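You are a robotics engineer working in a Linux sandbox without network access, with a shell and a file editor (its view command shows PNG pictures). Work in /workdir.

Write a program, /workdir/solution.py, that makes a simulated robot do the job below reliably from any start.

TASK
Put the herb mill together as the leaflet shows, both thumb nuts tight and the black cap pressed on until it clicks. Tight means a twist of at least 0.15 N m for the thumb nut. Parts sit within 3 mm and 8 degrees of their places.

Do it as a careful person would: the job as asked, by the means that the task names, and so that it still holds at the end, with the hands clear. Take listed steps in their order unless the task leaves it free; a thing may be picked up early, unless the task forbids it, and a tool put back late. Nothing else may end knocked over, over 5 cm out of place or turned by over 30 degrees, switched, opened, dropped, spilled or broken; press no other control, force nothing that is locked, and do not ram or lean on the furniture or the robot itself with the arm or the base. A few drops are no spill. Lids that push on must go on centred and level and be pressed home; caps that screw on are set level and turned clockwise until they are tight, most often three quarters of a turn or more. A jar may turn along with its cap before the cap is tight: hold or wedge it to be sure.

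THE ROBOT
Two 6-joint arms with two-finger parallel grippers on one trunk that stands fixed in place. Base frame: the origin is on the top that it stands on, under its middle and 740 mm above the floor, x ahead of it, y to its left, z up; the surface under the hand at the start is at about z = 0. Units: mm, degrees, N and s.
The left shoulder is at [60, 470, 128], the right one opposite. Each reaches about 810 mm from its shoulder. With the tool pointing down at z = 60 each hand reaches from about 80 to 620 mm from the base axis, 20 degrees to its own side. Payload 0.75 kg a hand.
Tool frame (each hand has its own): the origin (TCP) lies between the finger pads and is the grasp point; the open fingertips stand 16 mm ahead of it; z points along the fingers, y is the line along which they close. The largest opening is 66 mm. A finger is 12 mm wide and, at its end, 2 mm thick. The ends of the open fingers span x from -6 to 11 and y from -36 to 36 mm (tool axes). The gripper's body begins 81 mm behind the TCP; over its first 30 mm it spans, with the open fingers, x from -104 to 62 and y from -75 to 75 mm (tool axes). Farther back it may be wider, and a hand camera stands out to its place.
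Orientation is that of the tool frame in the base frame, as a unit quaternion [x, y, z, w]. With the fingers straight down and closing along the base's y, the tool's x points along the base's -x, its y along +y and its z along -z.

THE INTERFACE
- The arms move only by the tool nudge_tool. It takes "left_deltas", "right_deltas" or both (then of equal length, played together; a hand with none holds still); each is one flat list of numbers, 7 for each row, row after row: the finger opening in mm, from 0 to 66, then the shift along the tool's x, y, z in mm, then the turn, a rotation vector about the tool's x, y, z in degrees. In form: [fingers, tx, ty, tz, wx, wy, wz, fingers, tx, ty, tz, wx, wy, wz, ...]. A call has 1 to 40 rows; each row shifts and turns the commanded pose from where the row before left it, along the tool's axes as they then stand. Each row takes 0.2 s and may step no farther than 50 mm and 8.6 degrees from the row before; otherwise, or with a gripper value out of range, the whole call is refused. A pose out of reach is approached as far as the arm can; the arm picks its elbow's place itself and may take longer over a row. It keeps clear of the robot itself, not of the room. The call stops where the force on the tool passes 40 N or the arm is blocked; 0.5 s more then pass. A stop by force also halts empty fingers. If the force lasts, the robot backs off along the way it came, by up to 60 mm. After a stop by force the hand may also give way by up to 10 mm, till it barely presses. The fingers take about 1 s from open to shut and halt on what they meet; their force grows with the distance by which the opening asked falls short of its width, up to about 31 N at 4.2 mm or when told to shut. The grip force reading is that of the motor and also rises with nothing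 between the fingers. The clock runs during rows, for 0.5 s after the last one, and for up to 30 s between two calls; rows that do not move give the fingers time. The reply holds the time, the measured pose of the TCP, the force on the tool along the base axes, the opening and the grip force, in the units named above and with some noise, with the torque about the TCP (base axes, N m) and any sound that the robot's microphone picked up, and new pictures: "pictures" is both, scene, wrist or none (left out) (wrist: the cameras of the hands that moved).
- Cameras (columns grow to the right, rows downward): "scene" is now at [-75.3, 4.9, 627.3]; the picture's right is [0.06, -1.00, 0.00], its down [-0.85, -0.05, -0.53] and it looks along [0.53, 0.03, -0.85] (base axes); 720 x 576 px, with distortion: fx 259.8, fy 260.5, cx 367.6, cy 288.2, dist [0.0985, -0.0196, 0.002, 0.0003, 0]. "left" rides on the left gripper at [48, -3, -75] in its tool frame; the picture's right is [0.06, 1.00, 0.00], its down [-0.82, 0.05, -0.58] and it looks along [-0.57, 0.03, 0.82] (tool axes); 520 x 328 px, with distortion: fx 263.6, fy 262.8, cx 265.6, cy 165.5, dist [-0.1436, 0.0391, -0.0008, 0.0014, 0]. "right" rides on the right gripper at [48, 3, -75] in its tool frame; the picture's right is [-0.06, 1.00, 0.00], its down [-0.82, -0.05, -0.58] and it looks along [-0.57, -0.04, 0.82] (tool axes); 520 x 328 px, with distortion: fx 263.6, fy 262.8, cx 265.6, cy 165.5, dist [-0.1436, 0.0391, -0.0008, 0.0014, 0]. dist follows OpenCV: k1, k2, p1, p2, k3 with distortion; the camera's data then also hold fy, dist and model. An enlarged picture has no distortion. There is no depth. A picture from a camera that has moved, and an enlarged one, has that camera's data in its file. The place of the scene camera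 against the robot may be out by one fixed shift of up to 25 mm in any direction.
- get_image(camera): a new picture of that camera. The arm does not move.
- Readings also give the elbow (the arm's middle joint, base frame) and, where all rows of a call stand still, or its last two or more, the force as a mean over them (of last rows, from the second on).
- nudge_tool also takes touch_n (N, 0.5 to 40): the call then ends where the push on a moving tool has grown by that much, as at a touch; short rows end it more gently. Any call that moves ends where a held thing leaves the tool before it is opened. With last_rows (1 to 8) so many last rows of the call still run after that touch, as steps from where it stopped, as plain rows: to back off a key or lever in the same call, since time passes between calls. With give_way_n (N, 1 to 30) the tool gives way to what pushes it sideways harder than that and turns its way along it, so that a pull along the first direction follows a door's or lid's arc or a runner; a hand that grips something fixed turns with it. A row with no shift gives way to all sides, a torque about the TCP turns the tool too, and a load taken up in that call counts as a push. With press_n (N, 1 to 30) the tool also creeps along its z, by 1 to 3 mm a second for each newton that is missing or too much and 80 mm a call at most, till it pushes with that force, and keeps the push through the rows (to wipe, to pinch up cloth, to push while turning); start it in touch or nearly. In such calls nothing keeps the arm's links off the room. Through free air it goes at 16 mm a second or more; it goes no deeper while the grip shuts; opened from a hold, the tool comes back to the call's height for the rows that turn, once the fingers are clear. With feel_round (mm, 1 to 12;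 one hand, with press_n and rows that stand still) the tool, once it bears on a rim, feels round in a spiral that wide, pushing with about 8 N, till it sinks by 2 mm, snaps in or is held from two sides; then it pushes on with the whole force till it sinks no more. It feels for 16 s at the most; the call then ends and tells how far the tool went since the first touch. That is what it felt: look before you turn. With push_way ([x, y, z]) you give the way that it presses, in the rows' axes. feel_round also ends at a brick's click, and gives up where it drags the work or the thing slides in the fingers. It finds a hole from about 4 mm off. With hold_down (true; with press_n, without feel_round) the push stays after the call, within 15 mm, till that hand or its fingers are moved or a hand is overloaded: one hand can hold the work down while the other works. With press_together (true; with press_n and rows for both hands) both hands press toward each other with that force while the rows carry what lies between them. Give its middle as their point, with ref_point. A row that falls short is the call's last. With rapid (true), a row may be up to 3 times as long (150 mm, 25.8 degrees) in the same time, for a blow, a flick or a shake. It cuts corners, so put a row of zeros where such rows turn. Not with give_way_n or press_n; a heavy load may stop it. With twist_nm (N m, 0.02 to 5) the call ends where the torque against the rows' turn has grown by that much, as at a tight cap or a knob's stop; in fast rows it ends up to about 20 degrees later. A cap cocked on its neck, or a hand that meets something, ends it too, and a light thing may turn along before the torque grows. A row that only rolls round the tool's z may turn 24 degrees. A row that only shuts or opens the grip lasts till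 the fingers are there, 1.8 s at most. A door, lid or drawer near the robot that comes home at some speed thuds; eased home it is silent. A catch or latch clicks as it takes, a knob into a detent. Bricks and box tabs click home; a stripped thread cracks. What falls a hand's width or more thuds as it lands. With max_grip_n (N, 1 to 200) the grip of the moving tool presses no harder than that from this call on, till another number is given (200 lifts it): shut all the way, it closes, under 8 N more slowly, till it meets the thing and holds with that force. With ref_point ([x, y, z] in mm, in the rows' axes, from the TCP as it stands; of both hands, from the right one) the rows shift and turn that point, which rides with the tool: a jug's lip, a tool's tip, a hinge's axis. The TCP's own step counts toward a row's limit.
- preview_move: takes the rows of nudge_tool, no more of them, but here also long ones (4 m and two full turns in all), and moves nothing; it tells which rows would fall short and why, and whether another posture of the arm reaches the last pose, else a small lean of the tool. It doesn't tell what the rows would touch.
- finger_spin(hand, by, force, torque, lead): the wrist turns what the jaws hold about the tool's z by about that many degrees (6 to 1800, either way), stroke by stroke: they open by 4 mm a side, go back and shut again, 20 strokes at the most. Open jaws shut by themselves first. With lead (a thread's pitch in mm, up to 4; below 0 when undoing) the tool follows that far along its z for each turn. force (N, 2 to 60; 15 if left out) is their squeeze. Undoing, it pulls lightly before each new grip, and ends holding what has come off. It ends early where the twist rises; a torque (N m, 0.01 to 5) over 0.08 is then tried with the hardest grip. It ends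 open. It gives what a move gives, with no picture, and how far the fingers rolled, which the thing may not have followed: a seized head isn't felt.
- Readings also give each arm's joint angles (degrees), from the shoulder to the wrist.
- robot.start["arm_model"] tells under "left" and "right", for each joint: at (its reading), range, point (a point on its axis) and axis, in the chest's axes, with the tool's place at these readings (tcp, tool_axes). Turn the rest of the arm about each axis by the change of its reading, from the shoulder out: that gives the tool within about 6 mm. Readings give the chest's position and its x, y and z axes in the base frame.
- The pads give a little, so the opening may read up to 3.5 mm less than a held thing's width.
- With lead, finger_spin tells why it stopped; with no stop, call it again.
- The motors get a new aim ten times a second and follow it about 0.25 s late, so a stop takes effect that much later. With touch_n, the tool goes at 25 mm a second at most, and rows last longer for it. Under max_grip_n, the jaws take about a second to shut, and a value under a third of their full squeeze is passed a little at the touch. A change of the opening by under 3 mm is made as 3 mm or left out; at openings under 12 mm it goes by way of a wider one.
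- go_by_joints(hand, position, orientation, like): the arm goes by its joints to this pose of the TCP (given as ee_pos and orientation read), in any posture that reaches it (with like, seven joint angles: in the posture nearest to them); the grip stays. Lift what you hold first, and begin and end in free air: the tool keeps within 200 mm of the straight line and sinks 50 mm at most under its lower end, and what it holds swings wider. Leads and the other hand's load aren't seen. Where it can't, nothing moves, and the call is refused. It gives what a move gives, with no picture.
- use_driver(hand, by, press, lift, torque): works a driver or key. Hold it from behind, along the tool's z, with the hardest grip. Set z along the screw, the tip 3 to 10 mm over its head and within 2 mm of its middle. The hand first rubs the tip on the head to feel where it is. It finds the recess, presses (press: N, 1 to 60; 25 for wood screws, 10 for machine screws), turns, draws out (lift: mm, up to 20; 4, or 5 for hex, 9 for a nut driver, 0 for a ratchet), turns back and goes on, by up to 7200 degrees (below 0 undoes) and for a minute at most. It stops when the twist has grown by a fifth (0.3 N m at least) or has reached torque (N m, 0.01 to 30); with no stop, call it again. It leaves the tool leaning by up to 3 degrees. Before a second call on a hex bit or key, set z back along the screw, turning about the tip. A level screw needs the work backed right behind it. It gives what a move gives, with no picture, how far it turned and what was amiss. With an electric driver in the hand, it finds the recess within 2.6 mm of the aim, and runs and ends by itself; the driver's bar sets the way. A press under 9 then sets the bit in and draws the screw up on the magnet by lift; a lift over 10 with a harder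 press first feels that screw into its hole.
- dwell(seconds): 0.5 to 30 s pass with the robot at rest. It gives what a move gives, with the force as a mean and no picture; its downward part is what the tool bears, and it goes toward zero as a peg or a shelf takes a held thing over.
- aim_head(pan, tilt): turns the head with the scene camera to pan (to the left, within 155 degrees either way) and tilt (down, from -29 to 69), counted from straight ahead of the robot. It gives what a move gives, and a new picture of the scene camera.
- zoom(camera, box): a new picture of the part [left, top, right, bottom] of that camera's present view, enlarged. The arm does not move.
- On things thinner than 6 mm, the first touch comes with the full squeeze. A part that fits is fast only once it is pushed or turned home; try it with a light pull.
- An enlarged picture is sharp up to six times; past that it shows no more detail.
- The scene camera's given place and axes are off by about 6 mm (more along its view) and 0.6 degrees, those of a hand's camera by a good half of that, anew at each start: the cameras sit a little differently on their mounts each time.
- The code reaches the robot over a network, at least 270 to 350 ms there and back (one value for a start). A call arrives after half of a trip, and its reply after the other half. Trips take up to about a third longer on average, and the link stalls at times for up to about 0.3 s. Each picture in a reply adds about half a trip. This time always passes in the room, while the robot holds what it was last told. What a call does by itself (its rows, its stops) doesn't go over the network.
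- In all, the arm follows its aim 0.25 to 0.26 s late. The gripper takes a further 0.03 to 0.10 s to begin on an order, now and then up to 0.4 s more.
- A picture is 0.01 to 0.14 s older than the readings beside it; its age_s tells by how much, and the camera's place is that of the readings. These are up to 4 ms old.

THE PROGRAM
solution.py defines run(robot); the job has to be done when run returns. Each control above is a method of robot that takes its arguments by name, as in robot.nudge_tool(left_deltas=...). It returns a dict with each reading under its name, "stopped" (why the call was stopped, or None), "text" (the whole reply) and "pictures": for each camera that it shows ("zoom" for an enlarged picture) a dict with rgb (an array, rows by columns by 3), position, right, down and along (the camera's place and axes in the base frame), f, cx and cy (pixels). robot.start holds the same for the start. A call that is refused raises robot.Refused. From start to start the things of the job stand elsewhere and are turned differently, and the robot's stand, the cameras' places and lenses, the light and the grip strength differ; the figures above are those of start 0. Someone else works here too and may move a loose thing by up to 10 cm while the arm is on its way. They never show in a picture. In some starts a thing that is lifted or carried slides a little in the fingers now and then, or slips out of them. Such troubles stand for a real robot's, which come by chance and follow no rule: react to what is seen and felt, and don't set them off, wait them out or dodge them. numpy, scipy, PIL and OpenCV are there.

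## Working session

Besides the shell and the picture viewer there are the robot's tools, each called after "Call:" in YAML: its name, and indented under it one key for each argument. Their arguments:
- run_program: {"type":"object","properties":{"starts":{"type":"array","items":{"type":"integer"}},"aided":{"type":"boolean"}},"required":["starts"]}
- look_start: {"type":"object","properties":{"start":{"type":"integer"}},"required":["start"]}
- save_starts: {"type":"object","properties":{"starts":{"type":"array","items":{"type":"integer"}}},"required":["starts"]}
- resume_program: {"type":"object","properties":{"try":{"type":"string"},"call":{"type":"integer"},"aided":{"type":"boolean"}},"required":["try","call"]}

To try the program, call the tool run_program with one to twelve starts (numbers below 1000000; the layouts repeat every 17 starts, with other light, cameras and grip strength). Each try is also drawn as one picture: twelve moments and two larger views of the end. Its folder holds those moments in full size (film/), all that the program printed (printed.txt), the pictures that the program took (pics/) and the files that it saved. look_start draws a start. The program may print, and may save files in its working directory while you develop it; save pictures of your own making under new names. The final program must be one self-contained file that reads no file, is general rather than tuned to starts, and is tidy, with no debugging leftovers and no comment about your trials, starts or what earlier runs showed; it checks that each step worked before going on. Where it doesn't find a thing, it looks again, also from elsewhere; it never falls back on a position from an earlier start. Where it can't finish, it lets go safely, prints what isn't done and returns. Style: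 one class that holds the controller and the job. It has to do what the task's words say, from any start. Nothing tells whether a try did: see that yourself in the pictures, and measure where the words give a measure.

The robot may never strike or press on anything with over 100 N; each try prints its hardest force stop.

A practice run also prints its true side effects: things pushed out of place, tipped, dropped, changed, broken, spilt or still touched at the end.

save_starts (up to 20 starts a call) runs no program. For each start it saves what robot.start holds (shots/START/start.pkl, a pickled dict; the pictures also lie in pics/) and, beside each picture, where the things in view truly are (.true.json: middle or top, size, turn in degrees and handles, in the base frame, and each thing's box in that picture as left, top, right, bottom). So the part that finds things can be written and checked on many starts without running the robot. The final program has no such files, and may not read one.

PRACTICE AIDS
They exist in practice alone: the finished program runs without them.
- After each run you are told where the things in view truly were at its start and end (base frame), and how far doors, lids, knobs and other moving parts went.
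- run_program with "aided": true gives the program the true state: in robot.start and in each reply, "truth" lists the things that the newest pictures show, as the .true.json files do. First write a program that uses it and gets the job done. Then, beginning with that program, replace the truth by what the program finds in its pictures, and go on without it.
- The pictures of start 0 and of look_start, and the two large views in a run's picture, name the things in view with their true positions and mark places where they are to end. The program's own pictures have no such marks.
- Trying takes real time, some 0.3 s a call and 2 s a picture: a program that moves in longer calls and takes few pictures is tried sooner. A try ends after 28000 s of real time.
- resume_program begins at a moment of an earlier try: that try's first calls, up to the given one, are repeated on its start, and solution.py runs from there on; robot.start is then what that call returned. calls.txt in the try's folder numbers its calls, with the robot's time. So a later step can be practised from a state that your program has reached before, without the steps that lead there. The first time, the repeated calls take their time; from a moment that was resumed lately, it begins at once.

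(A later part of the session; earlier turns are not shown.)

View /workdir/runs/001_start0/film.png

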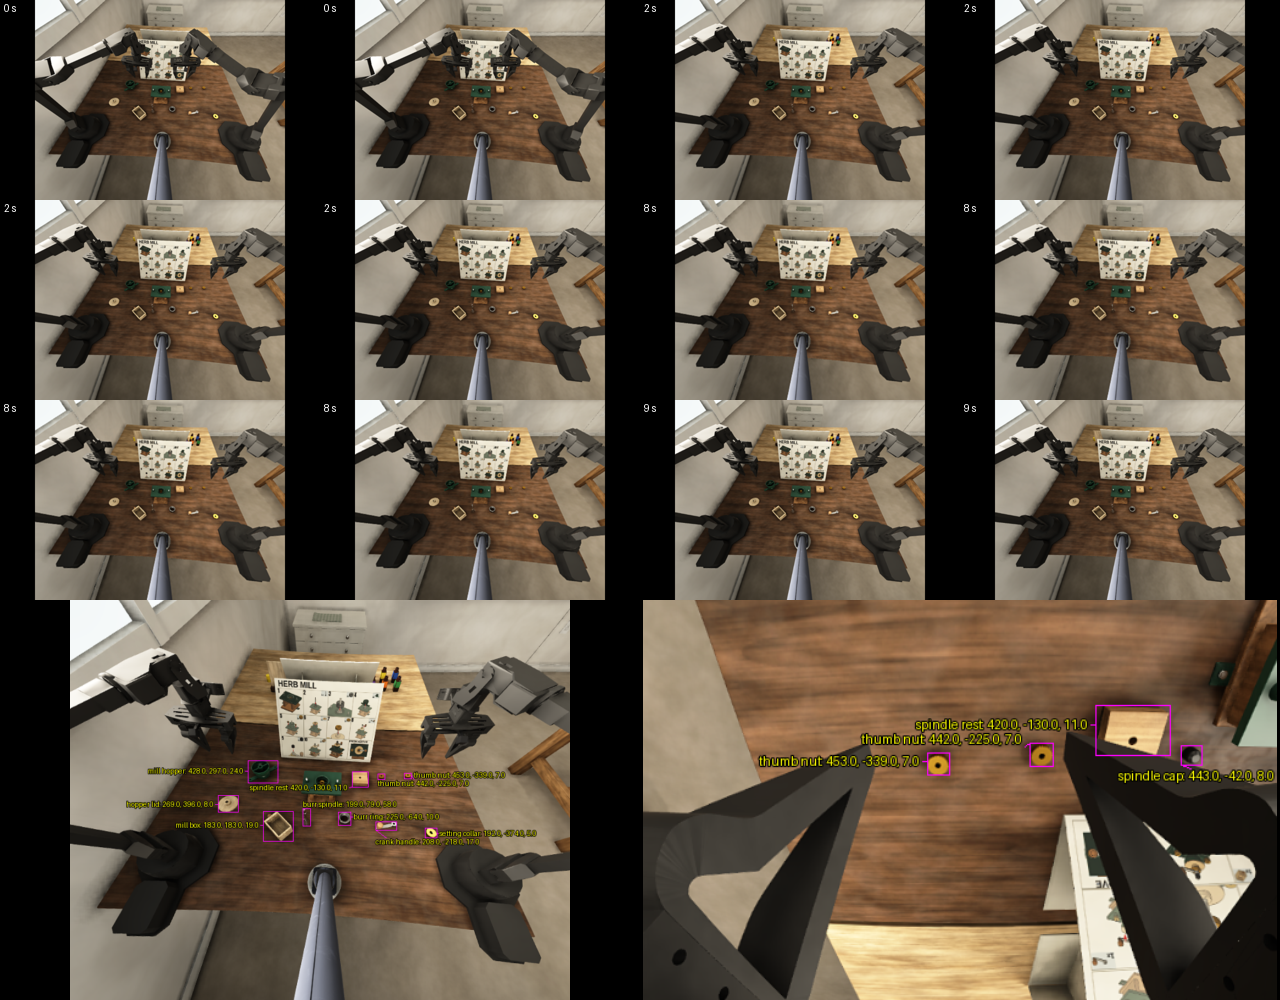

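View /workdir/runs/001_start0/leaf.png

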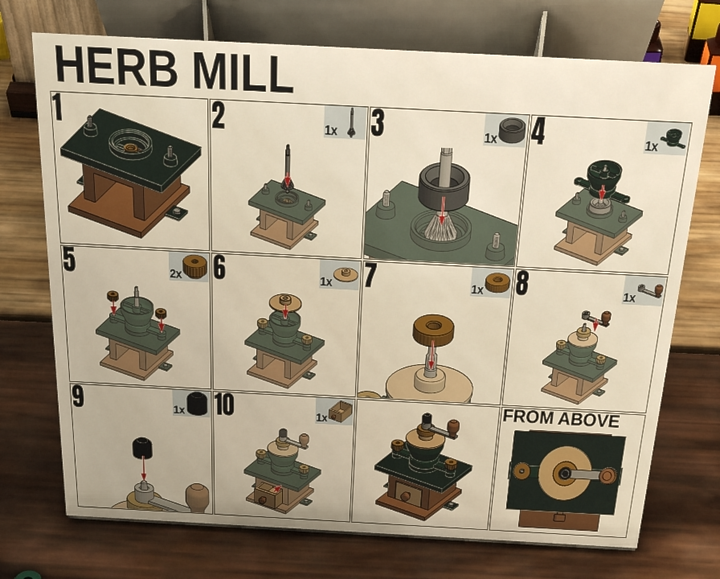

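View /workdir/runs/001_start0/mill.png

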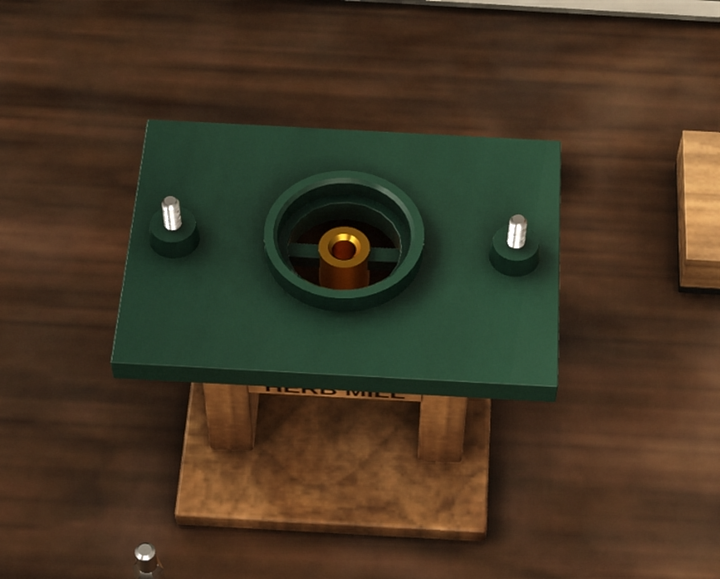

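View /workdir/runs/001_start0/partsL.png

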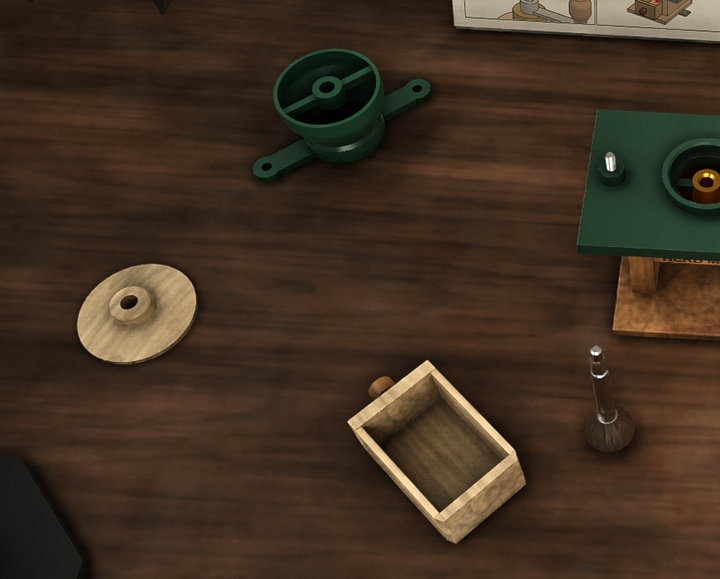

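View /workdir/runs/001_start0/partsR.png

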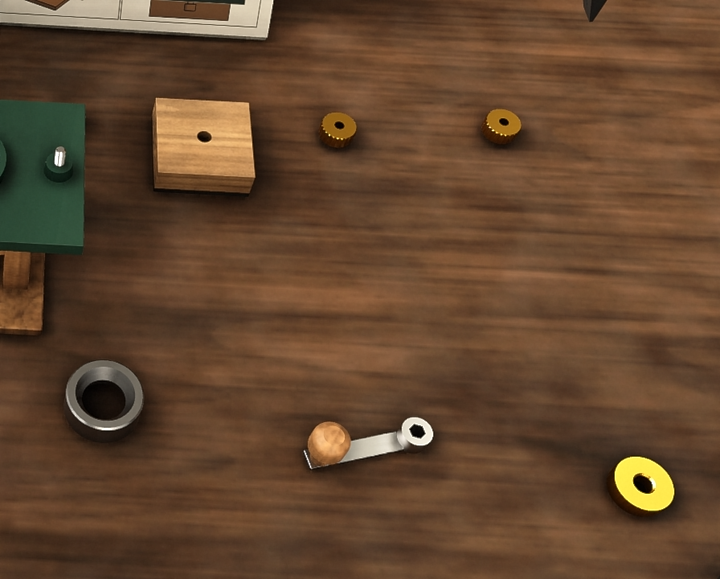

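View /workdir/runs/001_start0/leaf0.png

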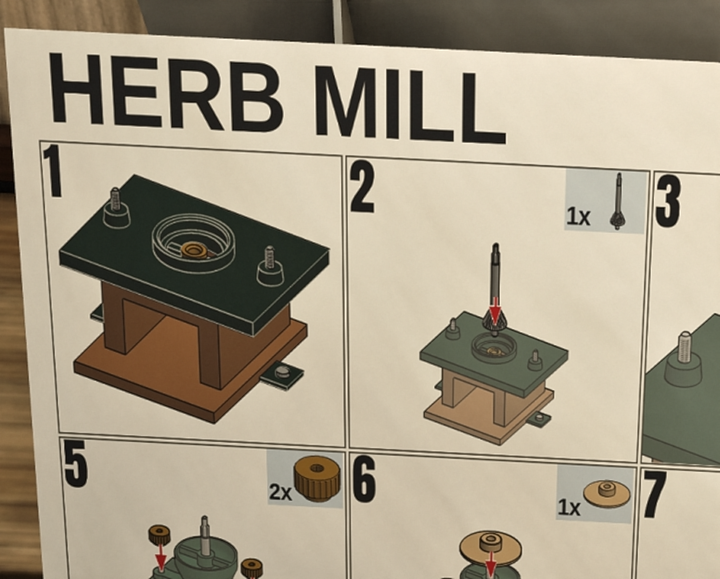

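View /workdir/runs/001_start0/leaf1.png

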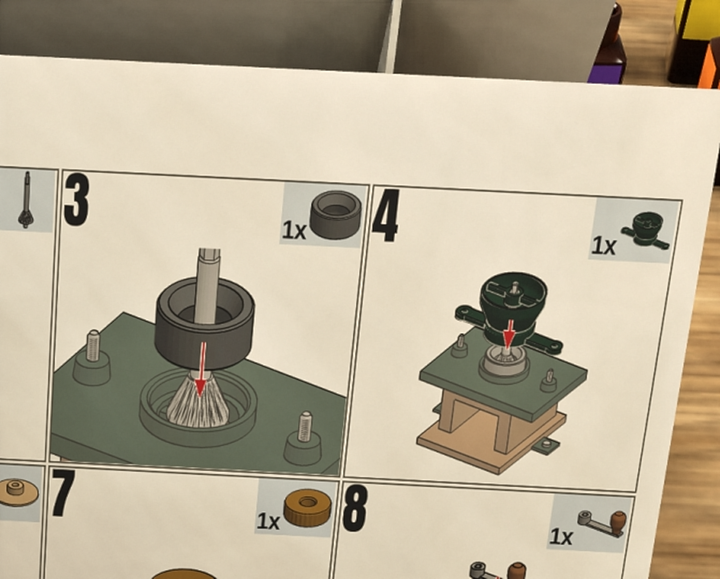

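View /workdir/runs/001_start0/leaf2.png

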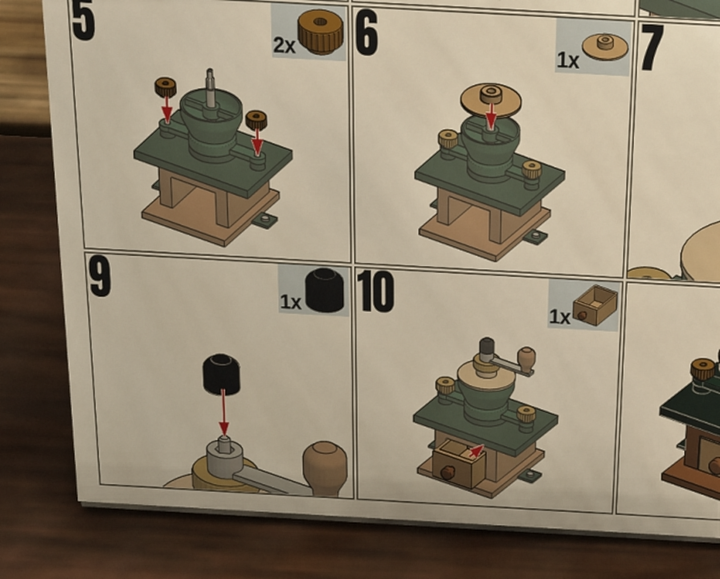

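View /workdir/runs/001_start0/leaf3.png

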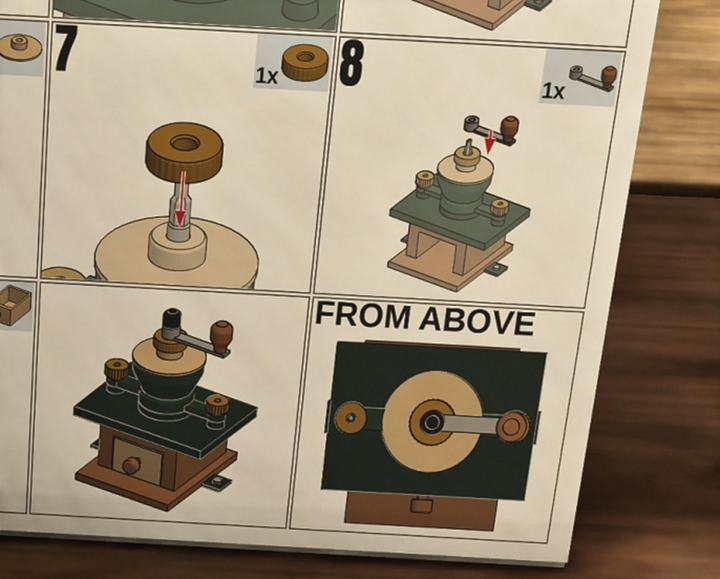

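```bash
cd /workdir; cat > sheet.py <<'E'
import pickle,json,numpy as np
from PIL import Image
ims=[]
for s in range(17):
    st=pickle.load(open(f'shots/{s}/start.pkl','rb'))
    t=json.load(open(f'shots/{s}/pics/000_scene.true.json'))['things']
    print(s,st['left_ee_pos'],st['right_ee_pos'],st['chest position'],st['head pan, tilt'],st['pictures']['scene']['position'])
    print('   ',' | '.join(f"{a['name'].split()[-1]} {a['centre'][0]:.0f},{a['centre'][1]:.0f},{a['centre'][2]:.0f} y{a['yaw']:.0f} {a['size']}" if s<4 else f"{a['name'].split()[-1]} {a['centre'][0]:.0f},{a['centre'][1]:.0f},{a['centre'][2]:.0f} y{a['yaw']:.0f}" for a in t))
    ims.append(st['pictures']['scene']['rgb'][90:420,130:610])
ims.append(ims[0]*0)
for k in range(2):
    Image.fromarray(np.vstack([np.hstack(ims[k*9+i*3:k*9+i*3+3]) for i in range(3)])).save(f'sheet{k}.png')
E
python3 sheet.py
```

```text
0 [320.4, 149.6, 247.2] [338.5, -95.9, 246.0] [-0.2, 0.0, 128.0] [3.3, 58.3] [-75.3   4.9 627.3]
    box 183,183,19 y138 [58.0, 105.0, 38.0] | spindle 199,79,58 y59 [30.0, 30.0, 115.0] | ring 225,-64,10 y167 [46.0, 46.0, 20.0] | hopper 428,297,24 y131 [139.0, 72.0, 48.0] | lid 269,396,8 y68 [74.0, 74.0, 15.0] | collar 192,-374,5 y9 [34.0, 34.0, 10.0] | handle 208,-218,17 y106 [77.0, 22.0, 33.0] | nut 453,-339,7 y-11 [24.0, 24.0, 14.0] | nut 442,-225,7 y-4 [24.0, 24.0, 14.0] | cap 443,-42,8 y48 [18.0, 18.0, 15.0] | rest 420,-130,11 y-90 [64.0, 64.0, 22.0] | leaflet 627,25,133 y-91 [420.0, 193.0, 265.0]
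1 [299.0, 438.4, 296.6] [300.5, -469.9, 324.1] [-0.0, -0.0, 127.9] [7.2, 62.7] [-83.    9.7 621.1]
    box 135,283,19 y-82 [58.0, 105.0, 38.0] | spindle 440,-6,58 y-59 [30.0, 30.0, 115.0] | ring 227,189,10 y-55 [46.0, 46.0, 20.0] | hopper 385,460,24 y76 [139.0, 72.0, 48.0] | lid 215,396,8 y151 [74.0, 74.0, 15.0] | collar 226,59,5 y-54 [34.0, 34.0, 10.0] | handle 455,146,17 y160 [77.0, 22.0, 33.0] | nut 244,-325,7 y44 [24.0, 24.0, 14.0] | nut 498,-4,7 y121 [24.0, 24.0, 14.0] | cap 300,-346,8 y53 [18.0, 18.0, 15.0]
2 [324.1, 141.9, 246.3] [315.2, -158.5, 247.3] [-0.0, 0.0, 127.9] [2.4, 55.7] [-71.3   3.8 631.2]
    box 350,251,19 y-70 [58.0, 105.0, 38.0] | spindle 343,167,58 y-142 [30.0, 30.0, 115.0] | ring 359,-283,10 y-108 [46.0, 46.0, 20.0] | hopper 559,344,24 y126 [139.0, 72.0, 48.0] | lid 239,402,8 y176 [74.0, 74.0, 15.0] | collar 261,-264,5 y-103 [34.0, 34.0, 10.0] | handle 417,-465,17 y43 [77.0, 22.0, 33.0] | nut 403,-392,7 y-158 [24.0, 24.0, 14.0] | nut 184,-57,7 y16 [24.0, 24.0, 14.0] | cap 226,-25,8 y-159 [18.0, 18.0, 15.0] | rest 420,-130,11 y-90 [64.0, 64.0, 22.0] | leaflet 600,7,133 y-80 [420.0, 193.0, 265.0]
3 [332.7, 117.7, 246.8] [332.0, -118.6, 246.6] [-0.0, 0.0, 128.1] [-0.9, 55.8] [-71.5  -1.3 631.1]
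    box 208,121,19 y71 [58.0, 105.0, 38.0] | spindle 486,-112,58 y164 [30.0, 30.0, 115.0] | ring 338,-116,10 y-105 [46.0, 46.0, 20.0] | hopper 463,61,24 y86 [139.0, 72.0, 48.0] | lid 312,251,8 y37 [74.0, 74.0, 15.0] | collar 436,-292,5 y113 [34.0, 34.0, 10.0] | handle 336,-243,17 y114 [77.0, 22.0, 33.0] | nut 273,-197,7 y85 [24.0, 24.0, 14.0] | nut 248,-64,7 y-82 [24.0, 24.0, 14.0] | cap 224,-22,8 y61 [18.0, 18.0, 15.0] | rest 420,-130,11 y-90 [64.0, 64.0, 22.0] | leaflet 631,-1,133 y-88 [420.0, 193.0, 265.0]
4 [341.1, 92.2, 246.0] [308.9, -171.6, 247.5] [0.0, 0.0, 127.9] [4.2, 59.0] [-76.6   6.1 626.2]
    box 222,169,19 y-30 | spindle 298,-148,58 y79 | ring 198,-279,10 y58 | hopper 387,413,24 y125 | lid 404,228,8 y-173 | collar 159,22,5 y126 | handle 452,-32,17 y51 | nut 403,-260,7 y-144 | nut 373,-383,7 y112 | cap 333,134,8 y157 | rest 420,-130,11 y-90 | leaflet 639,30,133 y-90
5 [276.0, 315.7, 343.9] [300.2, -469.8, 324.4] [-0.0, -0.0, 128.0] [7.1, 54.8] [-70.7  11.2 632.6]
    box 196,236,19 y134 | spindle 426,35,58 y-169 | ring 168,91,10 y-112 | hopper 396,284,24 y-107 | lid 206,411,8 y126 | collar 114,-185,5 y154 | handle 113,-3,17 y180 | nut 335,-252,7 y58 | nut 161,-132,7 y86 | cap 341,-348,8 y32
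6 [395.8, 329.4, 248.1] [300.3, -469.9, 324.2] [0.2, -0.2, 128.2] [11.8, 65.3] [-88.3  14.9 617.6]
    box 205,331,19 y-62 | spindle 407,56,58 y-104 | ring 175,15,10 y176 | hopper 418,437,24 y-160 | lid 232,461,8 y178 | collar 361,-225,5 y-103 | handle 182,-237,17 y-9 | nut 183,-154,7 y12 | nut 65,-274,7 y65 | cap 214,192,8 y-170 | leaflet 582,97,133 y-90
7 [326.6, 135.3, 246.9] [331.5, -118.4, 247.0] [0.1, -0.0, 128.0] [7.9, 60.1] [-78.8  11.2 624.7]
    box 215,194,19 y22 | spindle 361,44,66 y-163 | ring 160,-133,10 y128 | hopper 370,397,24 y78 | lid 202,335,8 y118 | collar 302,-103,5 y-5 | handle 254,-172,17 y-22 | nut 536,-237,7 y32 | nut 309,-288,7 y-168 | cap 421,-58,8 y-148 | rest 420,-130,11 y-90 | leaflet 586,128,133 y-95
8 [349.4, 48.9, 245.9] [378.0, -396.3, 289.8] [-0.1, -0.2, 127.9] [6.7, 67.2] [-90.6   8.1 615.2]
    box 151,-98,19 y86 | spindle 98,-176,58 y-109 | ring 339,-245,10 y162 | hopper 270,404,24 y25 | lid 90,247,8 y2 | collar 55,129,5 y-100 | handle 257,-186,17 y56 | nut 267,-281,7 y-22 | nut 2,-137,7 y74 | cap 257,-385,8 y-115 | leaflet 428,77,133 y-93 | rest 270,-80,11 y-90 | leaflet 741,80,133 y90
9 [310.2, 169.6, 247.4] [280.1, -64.1, 279.7] [0.0, -0.0, 128.0] [9.0, 60.0] [-78.8  12.9 624.9]
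    box 182,72,19 y136 | spindle 481,117,58 y-7 | ring 343,-88,10 y-11 | hopper 428,240,24 y67 | lid 282,430,8 y67 | collar 302,-156,5 y-150 | handle 377,-223,17 y105 | nut 533,-254,7 y-128 | nut 248,-91,7 y-111 | cap 446,-295,8 y-7 | rest 420,-130,11 y-90 | leaflet 639,30,133 y-90
10 [305.0, 287.5, 340.7] [300.3, -469.8, 324.0] [0.0, 0.1, 128.0] [9.9, 53.6] [-69.5  15.8 634.6]
    box 162,315,19 y-33 | spindle 446,7,58 y-74 | ring 205,115,10 y-15 | hopper 341,388,24 y47 | lid 328,244,8 y47 | collar 346,-62,5 y-18 | handle 225,-139,17 y-118 | nut 249,-294,7 y-107 | nut 228,-25,7 y22 | cap 306,-291,8 y102 | leaflet 616,100,133 y-84
11 [288.2, 15.4, 245.4] [386.6, -273.2, 247.3] [0.1, -0.0, 128.0] [1.1, 55.4] [-70.7   1.8 631.7]
    box 81,263,19 y-24 | spindle 481,-277,58 y-125 | ring 324,-304,10 y174 | hopper 381,237,24 y114 | lid 153,51,8 y-18 | collar 286,-138,5 y-19 | handle 122,-268,17 y14 | nut 428,-197,7 y71 | nut 128,-69,7 y122 | cap 288,-86,8 y97 | rest 370,-130,11 y-90 | leaflet 569,-21,133 y-91
12 [269.6, 104.1, 280.5] [313.6, -162.1, 246.6] [-0.1, 0.1, 128.1] [3.6, 57.2] [-73.7   5.4 629. ]
    box 247,172,19 y167 | spindle 150,-238,58 y-150 | ring 326,-143,10 y-108 | hopper 338,348,24 y85 | lid 138,301,8 y103 | collar 193,-57,5 y152 | handle 226,23,17 y154 | nut 247,-255,7 y170 | nut 292,-375,7 y-70 | cap 305,-439,8 y95 | rest 420,-130,11 y-90 | leaflet 580,144,133 y-103
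13 [323.8, 141.3, 246.9] [318.0, -153.4, 246.9] [0.0, 0.1, 128.0] [9.9, 58.2] [-76.4  14.6 627.4]
    box 142,248,19 y125 | spindle 167,-146,58 y3 | ring 367,-191,10 y40 | hopper 425,236,24 y-103 | lid 352,399,8 y116 | collar 354,-306,5 y106 | handle 114,-199,17 y-73 | nut 564,-216,7 y70 | nut 252,-303,7 y-37 | cap 366,-256,8 y165 | rest 420,-80,11 y-90 | leaflet 628,156,133 y-95
14 [340.6, 93.4, 246.4] [266.8, -108.0, 289.2] [-0.1, 0.1, 127.9] [5.8, 60.5] [-79.1   8.2 624.2]
    box 151,-43,19 y178 | spindle 240,88,66 y-167 | ring 167,87,10 y-8 | hopper 422,387,24 y0 | lid 242,266,8 y166 | collar 371,-165,5 y-102 | handle 263,-215,17 y126 | nut 144,-195,7 y-74 | nut 389,-249,7 y-19 | cap 106,-273,8 y-151 | leaflet 592,71,133 y-91 | rest 370,-80,11 y-90
15 [324.2, 141.0, 247.0] [337.7, -99.7, 246.6] [0.1, -0.0, 128.0] [5.8, 55.1] [-70.8   9.1 632.2]
    box 491,318,19 y-94 | spindle 367,-211,58 y91 | ring 325,-76,10 y-141 | hopper 459,424,24 y19 | lid 243,425,8 y-2 | collar 326,-354,5 y63 | handle 290,-241,17 y167 | nut 292,-142,7 y42 | nut 224,-335,7 y119 | cap 239,111,8 y-24 | rest 420,-80,11 y-90 | leaflet 609,6,133 y-93
16 [414.6, 429.6, 248.1] [287.4, -11.4, 245.3] [-0.0, 0.0, 127.9] [7.5, 53.2] [-68.4  12.  635.3]
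    box 454,177,19 y-85 | spindle 495,-78,58 y-96 | ring 305,177,10 y86 | hopper 401,292,24 y-18 | lid 295,464,8 y100 | collar 332,-240,5 y-134 | handle 471,48,17 y-82 | nut 484,-197,7 y6 | nut 435,-55,7 y101 | cap 230,-10,8 y-139 | rest 420,-130,11 y-90 | leaflet 639,30,133 y-90
```

View /workdir/sheet0.png

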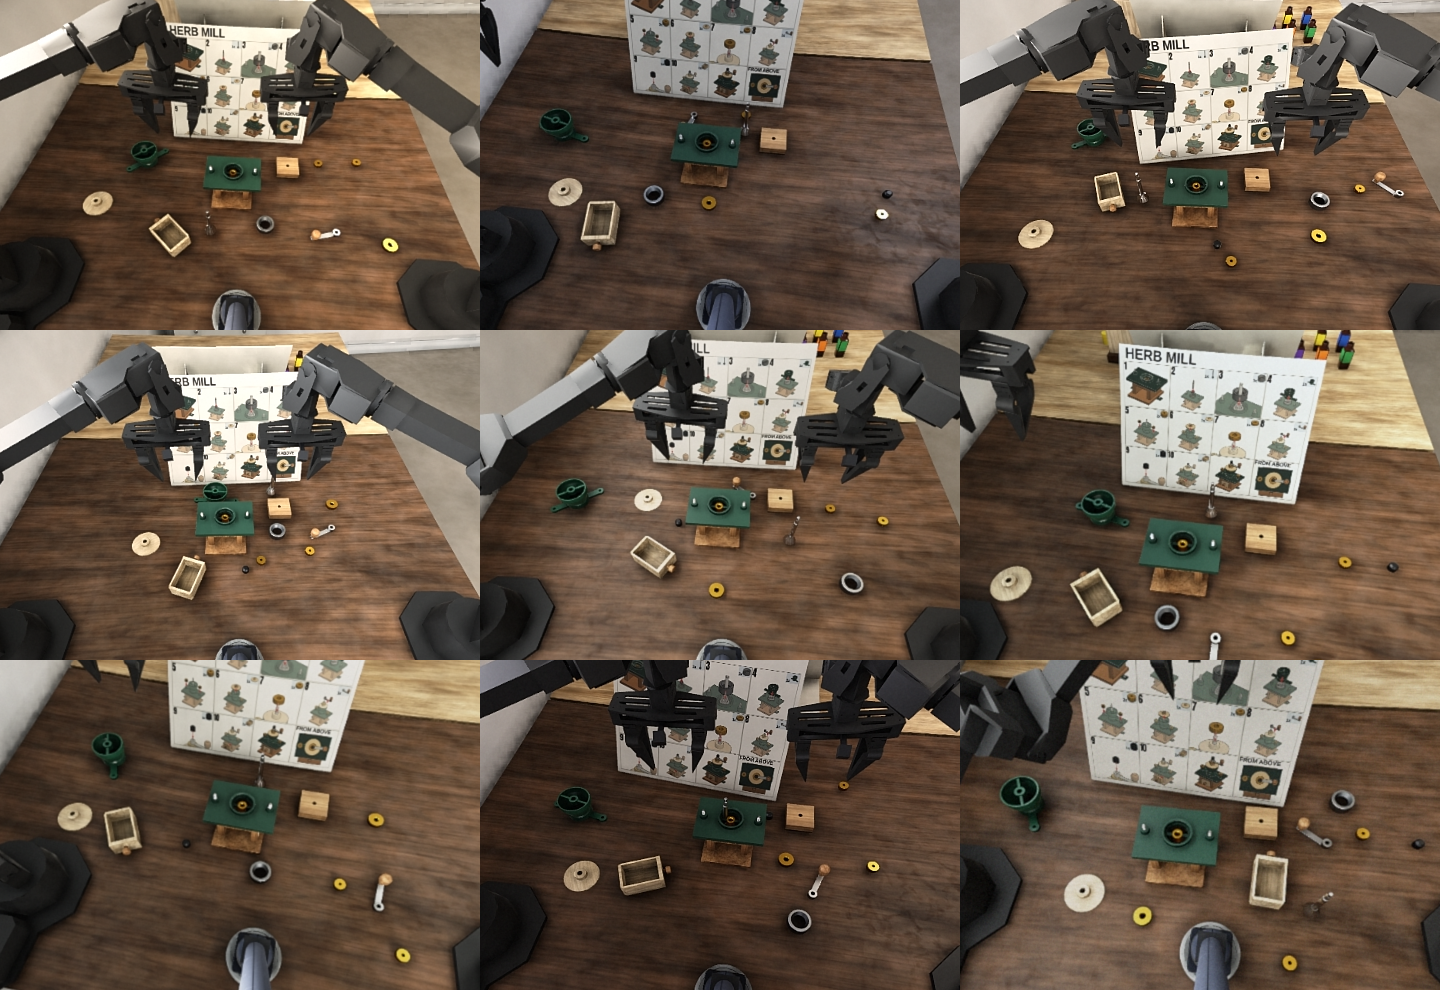

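View /workdir/sheet1.png

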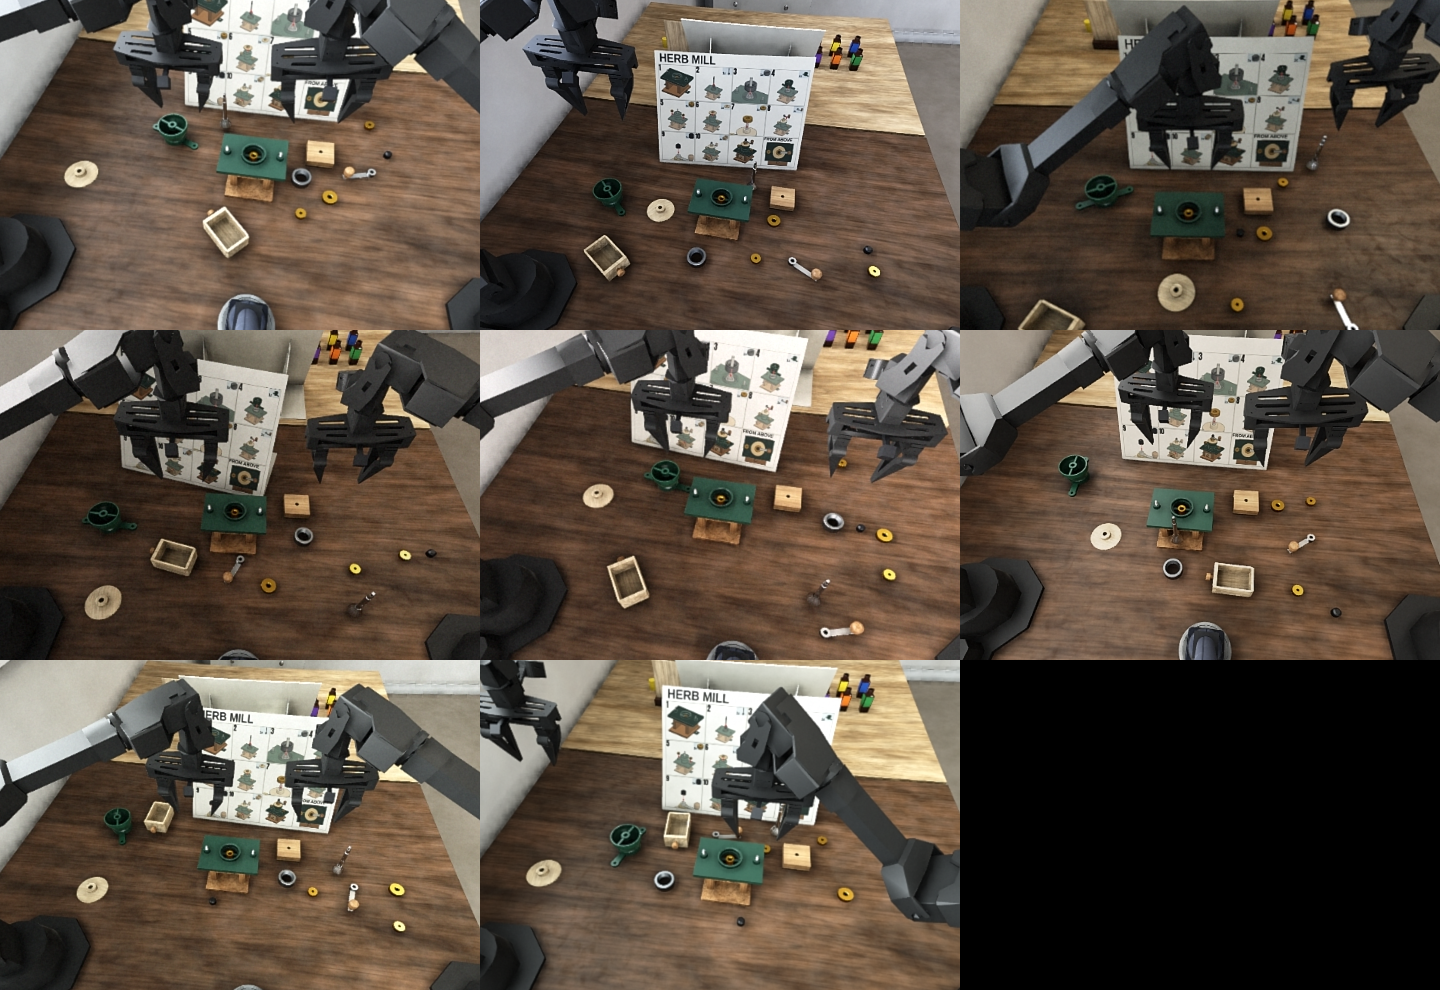

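```bash
mkdir -p /workdir/dev; cd /workdir; cat > dev/lib.py <<'E'
import numpy as np, pickle, cv2, time
from scipy.spatial.transform import Rotation as Rot
from PIL import Image
def rv(v): return Rot.from_rotvec(np.asarray(v,float),degrees=True).as_matrix()
def vr(R): return Rot.from_matrix(R).as_rotvec(degrees=True)
DOWN=np.diag([-1.,1,-1])
def ori(yaw=0,pitch=0,roll=0):
    "pitch>0: fingers lean forward (toward tool -x)"
    return rv([0,0,yaw])@rv([0,-pitch,0])@rv([roll,0,0])@DOWN
class Dev:
    def __init__(s,robot):
        s.r=robot; s.last=robot.start; s.log=[]; s.n=0
        s.cmd={h:s.pose(h) for h in('left','right')}
        s.grip={h:66. if s.last[h+'_gripper_width']>60 else 0. for h in('left','right')}
    def pose(s,h): return np.array(s.last[h+'_ee_pos'],float),Rot.from_quat(s.last[h+'_orientation']).as_matrix()
    def call(s,name,**k):
        t=time.time(); r=getattr(s.r,name)(**k); s.n+=1
        if 'left_ee_pos' in r: s.last=r
        s.log.append(dict(name=name,args=k,reply=r,dt=time.time()-t,cmd={h:(c[0].copy(),c[1].copy()) for h,c in s.cmd.items()},state={k:v for k,v in s.last.items() if k!='pictures'}))
        return r
    def rows(s,h,p,R,step=30,astep=7,n=None):
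        p0,R0=s.cmd[h]; p=np.array(p,float); w=vr(R0.T@R)
        n=n or max(1,int(np.ceil(max(np.linalg.norm(p-p0)/step,np.linalg.norm(w)/astep))))
        out=[]
        for i in range(n):
            Ri=R0@rv(w*i/n); out.append([s.grip[h],*(Ri.T@(p-p0)/n),*(w/n)])
        s.cmd[h]=(p,R); return out
    def go(s,h,p,R=None,step=30,astep=7,still=0,**k):
        R=s.cmd[h][1] if R is None else R
        rows=s.rows(h,p,R,step,astep)+[[s.grip[h],0,0,0,0,0,0]]*still
        for i in range(0,len(rows),40):
            r=s.call('nudge_tool',**{h+'_deltas':[float(x) for row in rows[i:i+40] for x in row]},**k)
            if r['stopped']: print('STOP',r['stopped']); break
        return r
    def fingers(s,h,g,**k):
        s.grip[h]=g; return s.call('nudge_tool',**{h+'_deltas':[g,0,0,0,0,0,0]},**k)
    def err(s,h):
        p,R=s.pose(h); c,C=s.cmd[h]
        return np.round(p-c,1),np.round(vr(R@C.T),2)
    def img(s,cam,tag=''):
        r=s.call('get_image',camera=cam); s.log[-1]['tag']=tag; return r['pictures'][cam]
    def zoom(s,cam,box,tag=''):
        r=s.call('zoom',camera=cam,box=[float(b) for b in box]); s.log[-1]['tag']=tag; return r['pictures']['zoom']
    def save(s,name='log.pkl'):
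        pickle.dump(dict(start=s.r.start,log=s.log),open(name,'wb'))
def ray(pic,uv):
    uv=np.atleast_2d(np.array(uv,float))
    K=np.array([[pic['f'],0,pic['cx']],[0,pic.get('fy',pic['f']),pic['cy']],[0,0,1]])
    n=cv2.undistortPoints(uv[:,None],K,np.array(pic.get('dist',[0,0,0,0,0]),float))[:,0]
    return n[:,:1]*pic['right']+n[:,1:]*pic['down']+pic['along']
def onplane(pic,uv,z):
    d=ray(pic,uv); c=np.array(pic['position']); return c+d*((z-c[2])/d[:,2])[:,None]
E
cat > solution.py <<'E'
import sys; sys.path.insert(0,'/workdir/dev')
from lib import *
def run(robot):
    d=Dev(robot); t0=time.time()
    print({k:(v if k!='rgb' else v.shape) for k,v in robot.start['pictures']['left'].items()})
    d.go('right',[300,-380,250],ori(0)); print(d.err('right'))
    d.go('left',[300,380,250],ori(0)); print(d.err('left'))
    d.img('scene'); d.zoom('scene',[304,220,424,316],'mill')
    M=np.array([350,20,90.])
    h='left'
    for i,(yaw,pitch,dist) in enumerate([(0,-10,150),(0,15,150),(0,40,150),(-45,30,150),(-90,35,160),(-90,0,150),(-45,-15,150),(30,10,150)]):
        R=ori(yaw,pitch)
        look=R@np.array([-0.4,0,0.92]); cam=M-look*(dist+90)
        p=cam-R@np.array([48,0,-75])
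        r=d.go(h,p,R,still=2); print(i,np.round(p),d.err(h),r[h+'_joint angles'],r[h+'_contact_force'])
        d.img(h,f'v{i}'); d.zoom(h,[130,20,400,190],f'z{i}')
        if i==0: print(d.log[-1]['reply'].keys(), d.log[-2]['reply']['text'])
    print('real',time.time()-t0,[(l['name'],round(l['dt'],2)) for l in d.log])
    d.save()
E
```

```text
(no output)
```

Call:
run_program:
  starts: [0]

```text
start 0: the program ran to its end; ended at 34 s after 28 calls; force stops 0; side effects: none; picture: runs/003_start0/film.png
truly, at the start (base frame, mm): mill box middle [183.0, 183.0, 19.0], turned 138.0 degrees; burr spindle middle [199.0, 79.0, 58.0], turned 59.0 degrees; burr ring middle [225.0, -64.0, 10.0], turned 167.0 degrees; mill hopper middle [428.0, 297.0, 24.0], turned 131.0 degrees; hopper lid middle [269.0, 396.0, 8.0], turned 68.0 degrees; setting collar middle [192.0, -374.0, 5.0], turned 9.0 degrees; crank handle middle [208.0, -218.0, 17.0], turned 106.0 degrees; thumb nut middle [453.0, -339.0, 7.0], turned -11.0 degrees; thumb nut middle [442.0, -225.0, 7.0], turned -4.0 degrees; spindle cap middle [443.0, -42.0, 8.0], turned 48.0 degrees; spindle rest middle [420.0, -130.0, 11.0], turned -90.0 degrees; leaflet middle [627.0, 25.0, 133.0], turned -91.0 degrees
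truly, at the end (base frame, mm): mill box middle [183.0, 183.0, 19.0], turned 138.0 degrees; burr spindle middle [199.0, 79.0, 58.0], turned 59.0 degrees; burr ring middle [225.0, -64.0, 10.0], turned 167.0 degrees; mill hopper middle [428.0, 297.0, 24.0], turned 131.0 degrees; hopper lid middle [269.0, 396.0, 8.0], turned 68.0 degrees; setting collar middle [192.0, -374.0, 5.0], turned 9.0 degrees; crank handle middle [208.0, -218.0, 17.0], turned 106.0 degrees; thumb nut middle [453.0, -339.0, 7.0], turned -11.0 degrees; thumb nut middle [442.0, -225.0, 7.0], turned -4.0 degrees; spindle cap middle [443.0, -42.0, 8.0], turned 48.0 degrees; spindle rest middle [420.0, -130.0, 11.0], turned -90.0 degrees; leaflet middle [627.0, 25.0, 133.0], turned -91.0 degrees
{'position': array([273. , 145.7, 322.7]), 'right': array([-0.0561,  0.9983,  0.0154]), 'down': array([0.8239, 0.0375, 0.5656]), 'along': array([ 0.564 ,  0.0443, -0.8246]), 'f': 263.6, 'cx': 265.6, 'cy': 165.5, 'fy': 262.8, 'dist': array([-0.1436,  0.0391, -0.0008,  0.0014,  0.    ]), 'model': 'radial', 'age_s': 0.033, 'rgb': (328, 520, 3)}
(array([ 1.1,  0.4, -0.9]), array([ 0.46,  0.11, -0.23]))
(array([ 0.8, -2. , -0.4]), array([-0.46,  0.23,  0.11]))
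0 [328.  20. 242.] (array([-0.9, 26.3, -0.3]), array([ 0.34, -0.94, -0.03])) [54.9, 45.9, 0.0, 15.2, 8.8, 124.1, 59.4] [-2.4, 2.7, -0.6]
dict_keys(['stopped', 'text', '1.78 times; it has an f, cx and cy of its own', 'pictures']) taken
1 [266.  20. 218.] (array([-1.2, 24.1, -7.6]), array([ 0.6 , -0.51, -0.15])) [70.5, 19.0, 0.0, 68.9, -14.7, 87.5, 70.3] [3.0, -6.9, 2.4]
2 [220.  20. 171.] (array([26.6, 24.4, 22.7]), array([ 1.06, 14.93, -0.23])) [76.6, 16.3, 0.0, 78.5, -24.7, 80.9, 79.0] [0.5, -6.7, 1.8]
3 [269. 101. 192.] (array([31.3, 23.1, 11.6]), array([-0.1 , 14.87, -0.04])) [51.7, -1.3, 0.0, 99.0, 8.3, 61.7, 6.8] [2.6, -4.1, 0.9]
4 [350. 152. 187.] (array([23.1, 25.5, -4.9]), array([-0.21, 14.86,  0.09])) [26.6, 9.1, 0.0, 95.3, 39.1, 74.6, -69.1] [-2.7, 2.1, -0.6]
5 [350.  68. 236.] (array([39.2, 27.7, -6.6]), array([-2.19, 14.87, -0.  ])) [43.9, 46.2, 0.0, 18.2, 14.4, 124.1, -38.9] [-2.4, 2.6, -2.0]
6 [344.  26. 243.] (array([ 48.7,  67.3, -15.5]), array([-21.77,   6.41, -41.03])) [44.0, 47.9, 0.0, 15.0, 14.1, 124.8, -37.3] [-3.6, 3.0, -2.1]
7 [287. -16. 225.] (array([ 30.5, 116.5,  -4.9]), array([-20.45,   8.01, -41.01])) [48.5, 10.2, 0.0, 80.3, 15.4, 79.2, 37.0] [3.8, -4.6, 1.5]
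real 39.59376072883606 [('nudge_tool', 1.65), ('nudge_tool', 1.45), ('get_image', 1.92), ('zoom', 2.19), ('nudge_tool', 2.32), ('get_image', 0.99), ('zoom', 0.88), ('nudge_tool', 1.69), ('get_image', 1.11), ('zoom', 0.77), ('nudge_tool', 0.98), ('get_image', 1.13), ('zoom', 0.76), ('nudge_tool', 2.22), ('get_image', 1.36), ('zoom', 0.77), ('nudge_tool', 2.25), ('get_image', 2.01), ('zoom', 1.13), ('nudge_tool', 1.34), ('get_image', 1.37), ('zoom', 0.77), ('nudge_tool', 0.94), ('get_image', 1.55), ('zoom', 0.91), ('nudge_tool', 3.06), ('get_image', 1.02), ('zoom', 1.01)]
```

```bash
cd /workdir; ls runs/002_start0 runs/002_start0/pics
```

```text
ls: cannot access 'runs/002_start0': No such file or directory
ls: cannot access 'runs/002_start0/pics': No such file or directory
```

```bash
cd /workdir; cat > dev/mont.py <<'E'
import sys,pickle,numpy as np,cv2
from PIL import Image
def pics(path):
    L=pickle.load(open(path+'/log.pkl','rb'))['log']
    out=[]
    for l in L:
        for k,p in (l['reply'].get('pictures') or {}).items():
            p=dict(p); p['tag']=l.get('tag',''); p['state']=l['state']; p['cam']=l['args'].get('camera',k); out.append(p)
    return out
def mont(ims,name,cols=3,w=None,labels=None):
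    ims=[np.ascontiguousarray(i) for i in ims]
    if w: ims=[cv2.resize(i,(w,int(round(i.shape[0]*w/i.shape[1]))),interpolation=cv2.INTER_AREA if w<i.shape[1] else cv2.INTER_CUBIC) for i in ims]
    H=max(i.shape[0] for i in ims); W=max(i.shape[1] for i in ims)
    rows=-(-len(ims)//cols); o=np.zeros((rows*H,cols*W,3),np.uint8)
    for k,i in enumerate(ims):
        y,x=k//cols*H,k%cols*W; o[y:y+i.shape[0],x:x+i.shape[1]]=i if i.ndim==3 else i[...,None]
        if labels: cv2.putText(o,str(labels[k]),(x+3,y+14),0,0.5,(255,255,0),1)
    Image.fromarray(o).save(name)
if __name__=='__main__':
    P=[p for p in pics(sys.argv[1]) if any(p['tag'].startswith(t) for t in sys.argv[2].split(','))]
    mont([p['rgb'] for p in P],'/workdir/m.png',int(sys.argv[3]) if len(sys.argv)>3 else 3,int(sys.argv[4]) if len(sys.argv)>4 else None,[p['tag'] for p in P])
E
python3 dev/mont.py runs/003_start0 z,mill 3 520
cat > dev/kin.py <<'E'
import numpy as np,pickle
from lib import *
st=pickle.load(open('/workdir/shots/0/start.pkl','rb'))
class Kin:
    def __init__(s,start,h):
        m=start['arm_model'][h]; J=[0,1,3,4,5,6]
        s.at=np.array(m['at'])[J]; s.rng=np.array(m['range'])[J]; s.pt=np.array(m['point'])[J]+start['chest position']; s.ax=np.array(m['axis'])[J]
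        s.ax/=np.linalg.norm(s.ax,axis=1)[:,None]
        s.tcp=np.array(m['tcp'])+start['chest position']; u,_,v=np.linalg.svd(np.array(m['tool_axes']).T); s.R=u@v
    def fk(s,q,full=False):
        R=np.eye(3); t=np.zeros(3); P=[];A=[]
        for k in range(6):
            P.append(R@s.pt[k]+t); A.append(R@s.ax[k])
            r=rv(s.ax[k]*(q[k]-s.at[k])); t=R@(s.pt[k]-r@s.pt[k])+t; R=R@r
        if full: return R@s.tcp+t,R@s.R,np.array(P),np.array(A)
        return R@s.tcp+t,R@s.R
if __name__=='__main__':
    np.set_printoptions(precision=2,suppress=True)
    for s in (0,1,5):
      st=pickle.load(open(f'/workdir/shots/{s}/start.pkl','rb'))
      for h in('left','right'):
        k=Kin(st,h); p,R,P,A=k.fk([0,0,90,0,0,0],True); print(h,p,R.ravel()); print(np.hstack([P,A]))
    k=Kin(pickle.load(open('/workdir/shots/0/start.pkl','rb')),'left')
    for l in pickle.load(open('/workdir/runs/003_start0/log.pkl','rb'))['log']:
        if l['name']=='nudge_tool':
            r=l['reply']; p,R=k.fk(np.array(r['left_joint angles'])[[0,1,3,4,5,6]]); print(p-r['left_ee_pos'],vr(R@Rot.from_quat(r['left_orientation']).as_matrix().T))
    print([l['reply']['text'] for l in pickle.load(open('/workdir/runs/003_start0/log.pkl','rb'))['log']][4])
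E
cd dev; python3 kin.py
```

```text
left [619.17 469.97 427.99] [ 0. -0.  1. -0.  1.  0. -1. -0.  0.]
[[ 59.8  470.    80.     0.     0.    -1.  ]
 [ 59.8  470.   128.     0.     1.     0.  ]
 [119.39 470.04 428.     0.     1.    -0.  ]
 [319.43 470.01 428.06  -1.     0.     0.  ]
 [419.43 470.   428.     0.     1.    -0.  ]
 [524.16 470.02 427.88  -1.    -0.     0.  ]]
right [ 619.1  -470.02  428.15] [ 0. -0.  1.  0.  1.  0. -1.  0.  0.]
[[  59.8  -470.     80.      0.      0.      1.  ]
 [  59.8  -470.    128.     -0.      1.      0.  ]
 [ 119.36 -469.96  428.01   -0.      1.      0.  ]
 [ 319.33 -469.99  428.1     1.      0.      0.  ]
 [ 419.34 -469.98  428.09   -0.      1.     -0.  ]
 [ 524.07 -469.96  428.1     1.      0.     -0.  ]]
left [619.31 469.98 428.  ] [ 0.  0.  1. -0.  1. -0. -1. -0.  0.]
[[ 60.   470.    79.9    0.     0.    -1.  ]
 [ 60.   470.   127.9    0.     1.     0.  ]
 [119.56 469.95 427.9    0.     1.    -0.  ]
 [319.56 470.05 427.9   -1.    -0.     0.  ]
 [419.58 469.99 427.89   0.     1.     0.  ]
 [524.3  469.97 427.83  -1.     0.     0.  ]]
right [ 619.25 -469.95  428.1 ] [ 0.  0.  1.  0.  1. -0. -1.  0.  0.]
[[  60.   -470.     79.9     0.      0.      1.  ]
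 [  60.   -470.    127.9    -0.      1.      0.  ]
 [ 119.58 -469.97  427.88   -0.      1.      0.  ]
 [ 319.53 -470.    428.      1.      0.      0.  ]
 [ 419.52 -469.97  427.95    0.      1.      0.  ]
 [ 524.24 -470.01  427.96    1.      0.      0.  ]]
left [619.4  470.01 428.15] [ 0. -0.  1. -0.  1.  0. -1. -0.  0.]
[[ 60.   470.    80.     0.     0.    -1.  ]
 [ 60.   470.   128.     0.     1.     0.  ]
 [119.55 469.98 428.02   0.     1.     0.  ]
 [319.57 470.   428.05  -1.     0.     0.  ]
 [419.57 469.94 428.07   0.     1.    -0.  ]
 [524.38 469.98 428.07  -1.    -0.    -0.  ]]
right [ 619.44 -469.93  428.07] [ 0. -0.  1.  0.  1.  0. -1.  0.  0.]
[[  60.   -470.     80.      0.      0.      1.  ]
 [  60.   -470.    128.     -0.      1.      0.  ]
 [ 119.6  -470.    428.01   -0.      1.     -0.  ]
 [ 319.55 -470.03  427.98    1.      0.      0.  ]
 [ 419.61 -469.95  428.05   -0.      1.      0.  ]
 [ 524.42 -469.93  427.99    1.      0.     -0.  ]]
[-0.31 -0.12 -0.14] [-0.06  0.08 -0.03]
[-0.28  0.16 -0.03] [-0.01 -0.09 -0.  ]
[-0.13 -0.3   0.17] [-0.05  0.02 -0.06]
[-0.29  0.18 -0.09] [0.05 0.09 0.03]
[-0.12  0.34 -0.54] [0.12 0.16 0.02]
[0.15 0.14 0.03] [-0.06 -0.01  0.02]
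[-0.25  0.24  0.14] [ 0.04 -0.03 -0.01]
[-0.23  0.3   0.26] [-0.05  0.05  0.04]
[-0.56  0.07  0.29] [-0.01 -0.09 -0.1 ]
[-0.22  0.08  0.3 ] [-0.03 -0.01 -0.03]
clock: 9.8
left_ee_pos: [327.1, 46.3, 241.6]
left_orientation: [0.0, 0.997, 0.003, -0.079]
left_contact_force: [-2.4, 2.7, -0.6]
left_ft_torque: [-0.02, -0.05, -0.01]
left_gripper_width: 65.9
left_finger_force: 0.3
left_joint angles: [54.9, 45.9, 0.0, 15.2, 8.8, 124.1, 59.4]
left_elbow: [207.9, 260.1, 293.9]
left hand out of reach, approached as far as the arm can: row 13 (row 13: joint 5 at its end (1 is at the shoulder); short by 25.0 mm and 1.0 degrees)
right_ee_pos: [299.7, -380.6, 248.2]
right_orientation: [0.003, 1.0, 0.005, 0.0]
right_contact_force: [1.2, 1.9, 1.6]
right_ft_torque: [-0.01, 0.06, -0.08]
right_gripper_width: 65.9
right_finger_force: 0.1
right_joint angles: [20.0, -19.5, 0.0, 106.1, 0.6, 93.2, 20.2]
right_elbow: [19.1, -485.0, 430.9]
left joints allow a turn about the tool's z of: [230.0, -110.0]
chest position: [-0.2, 0.0, 128.0]
chest axes: [[1.0, 0.0, 0.0], [0.0, 1.0, 0.0], [0.0, 0.0, 1.0]]
head pan, tilt: [3.3, 58.3]
```

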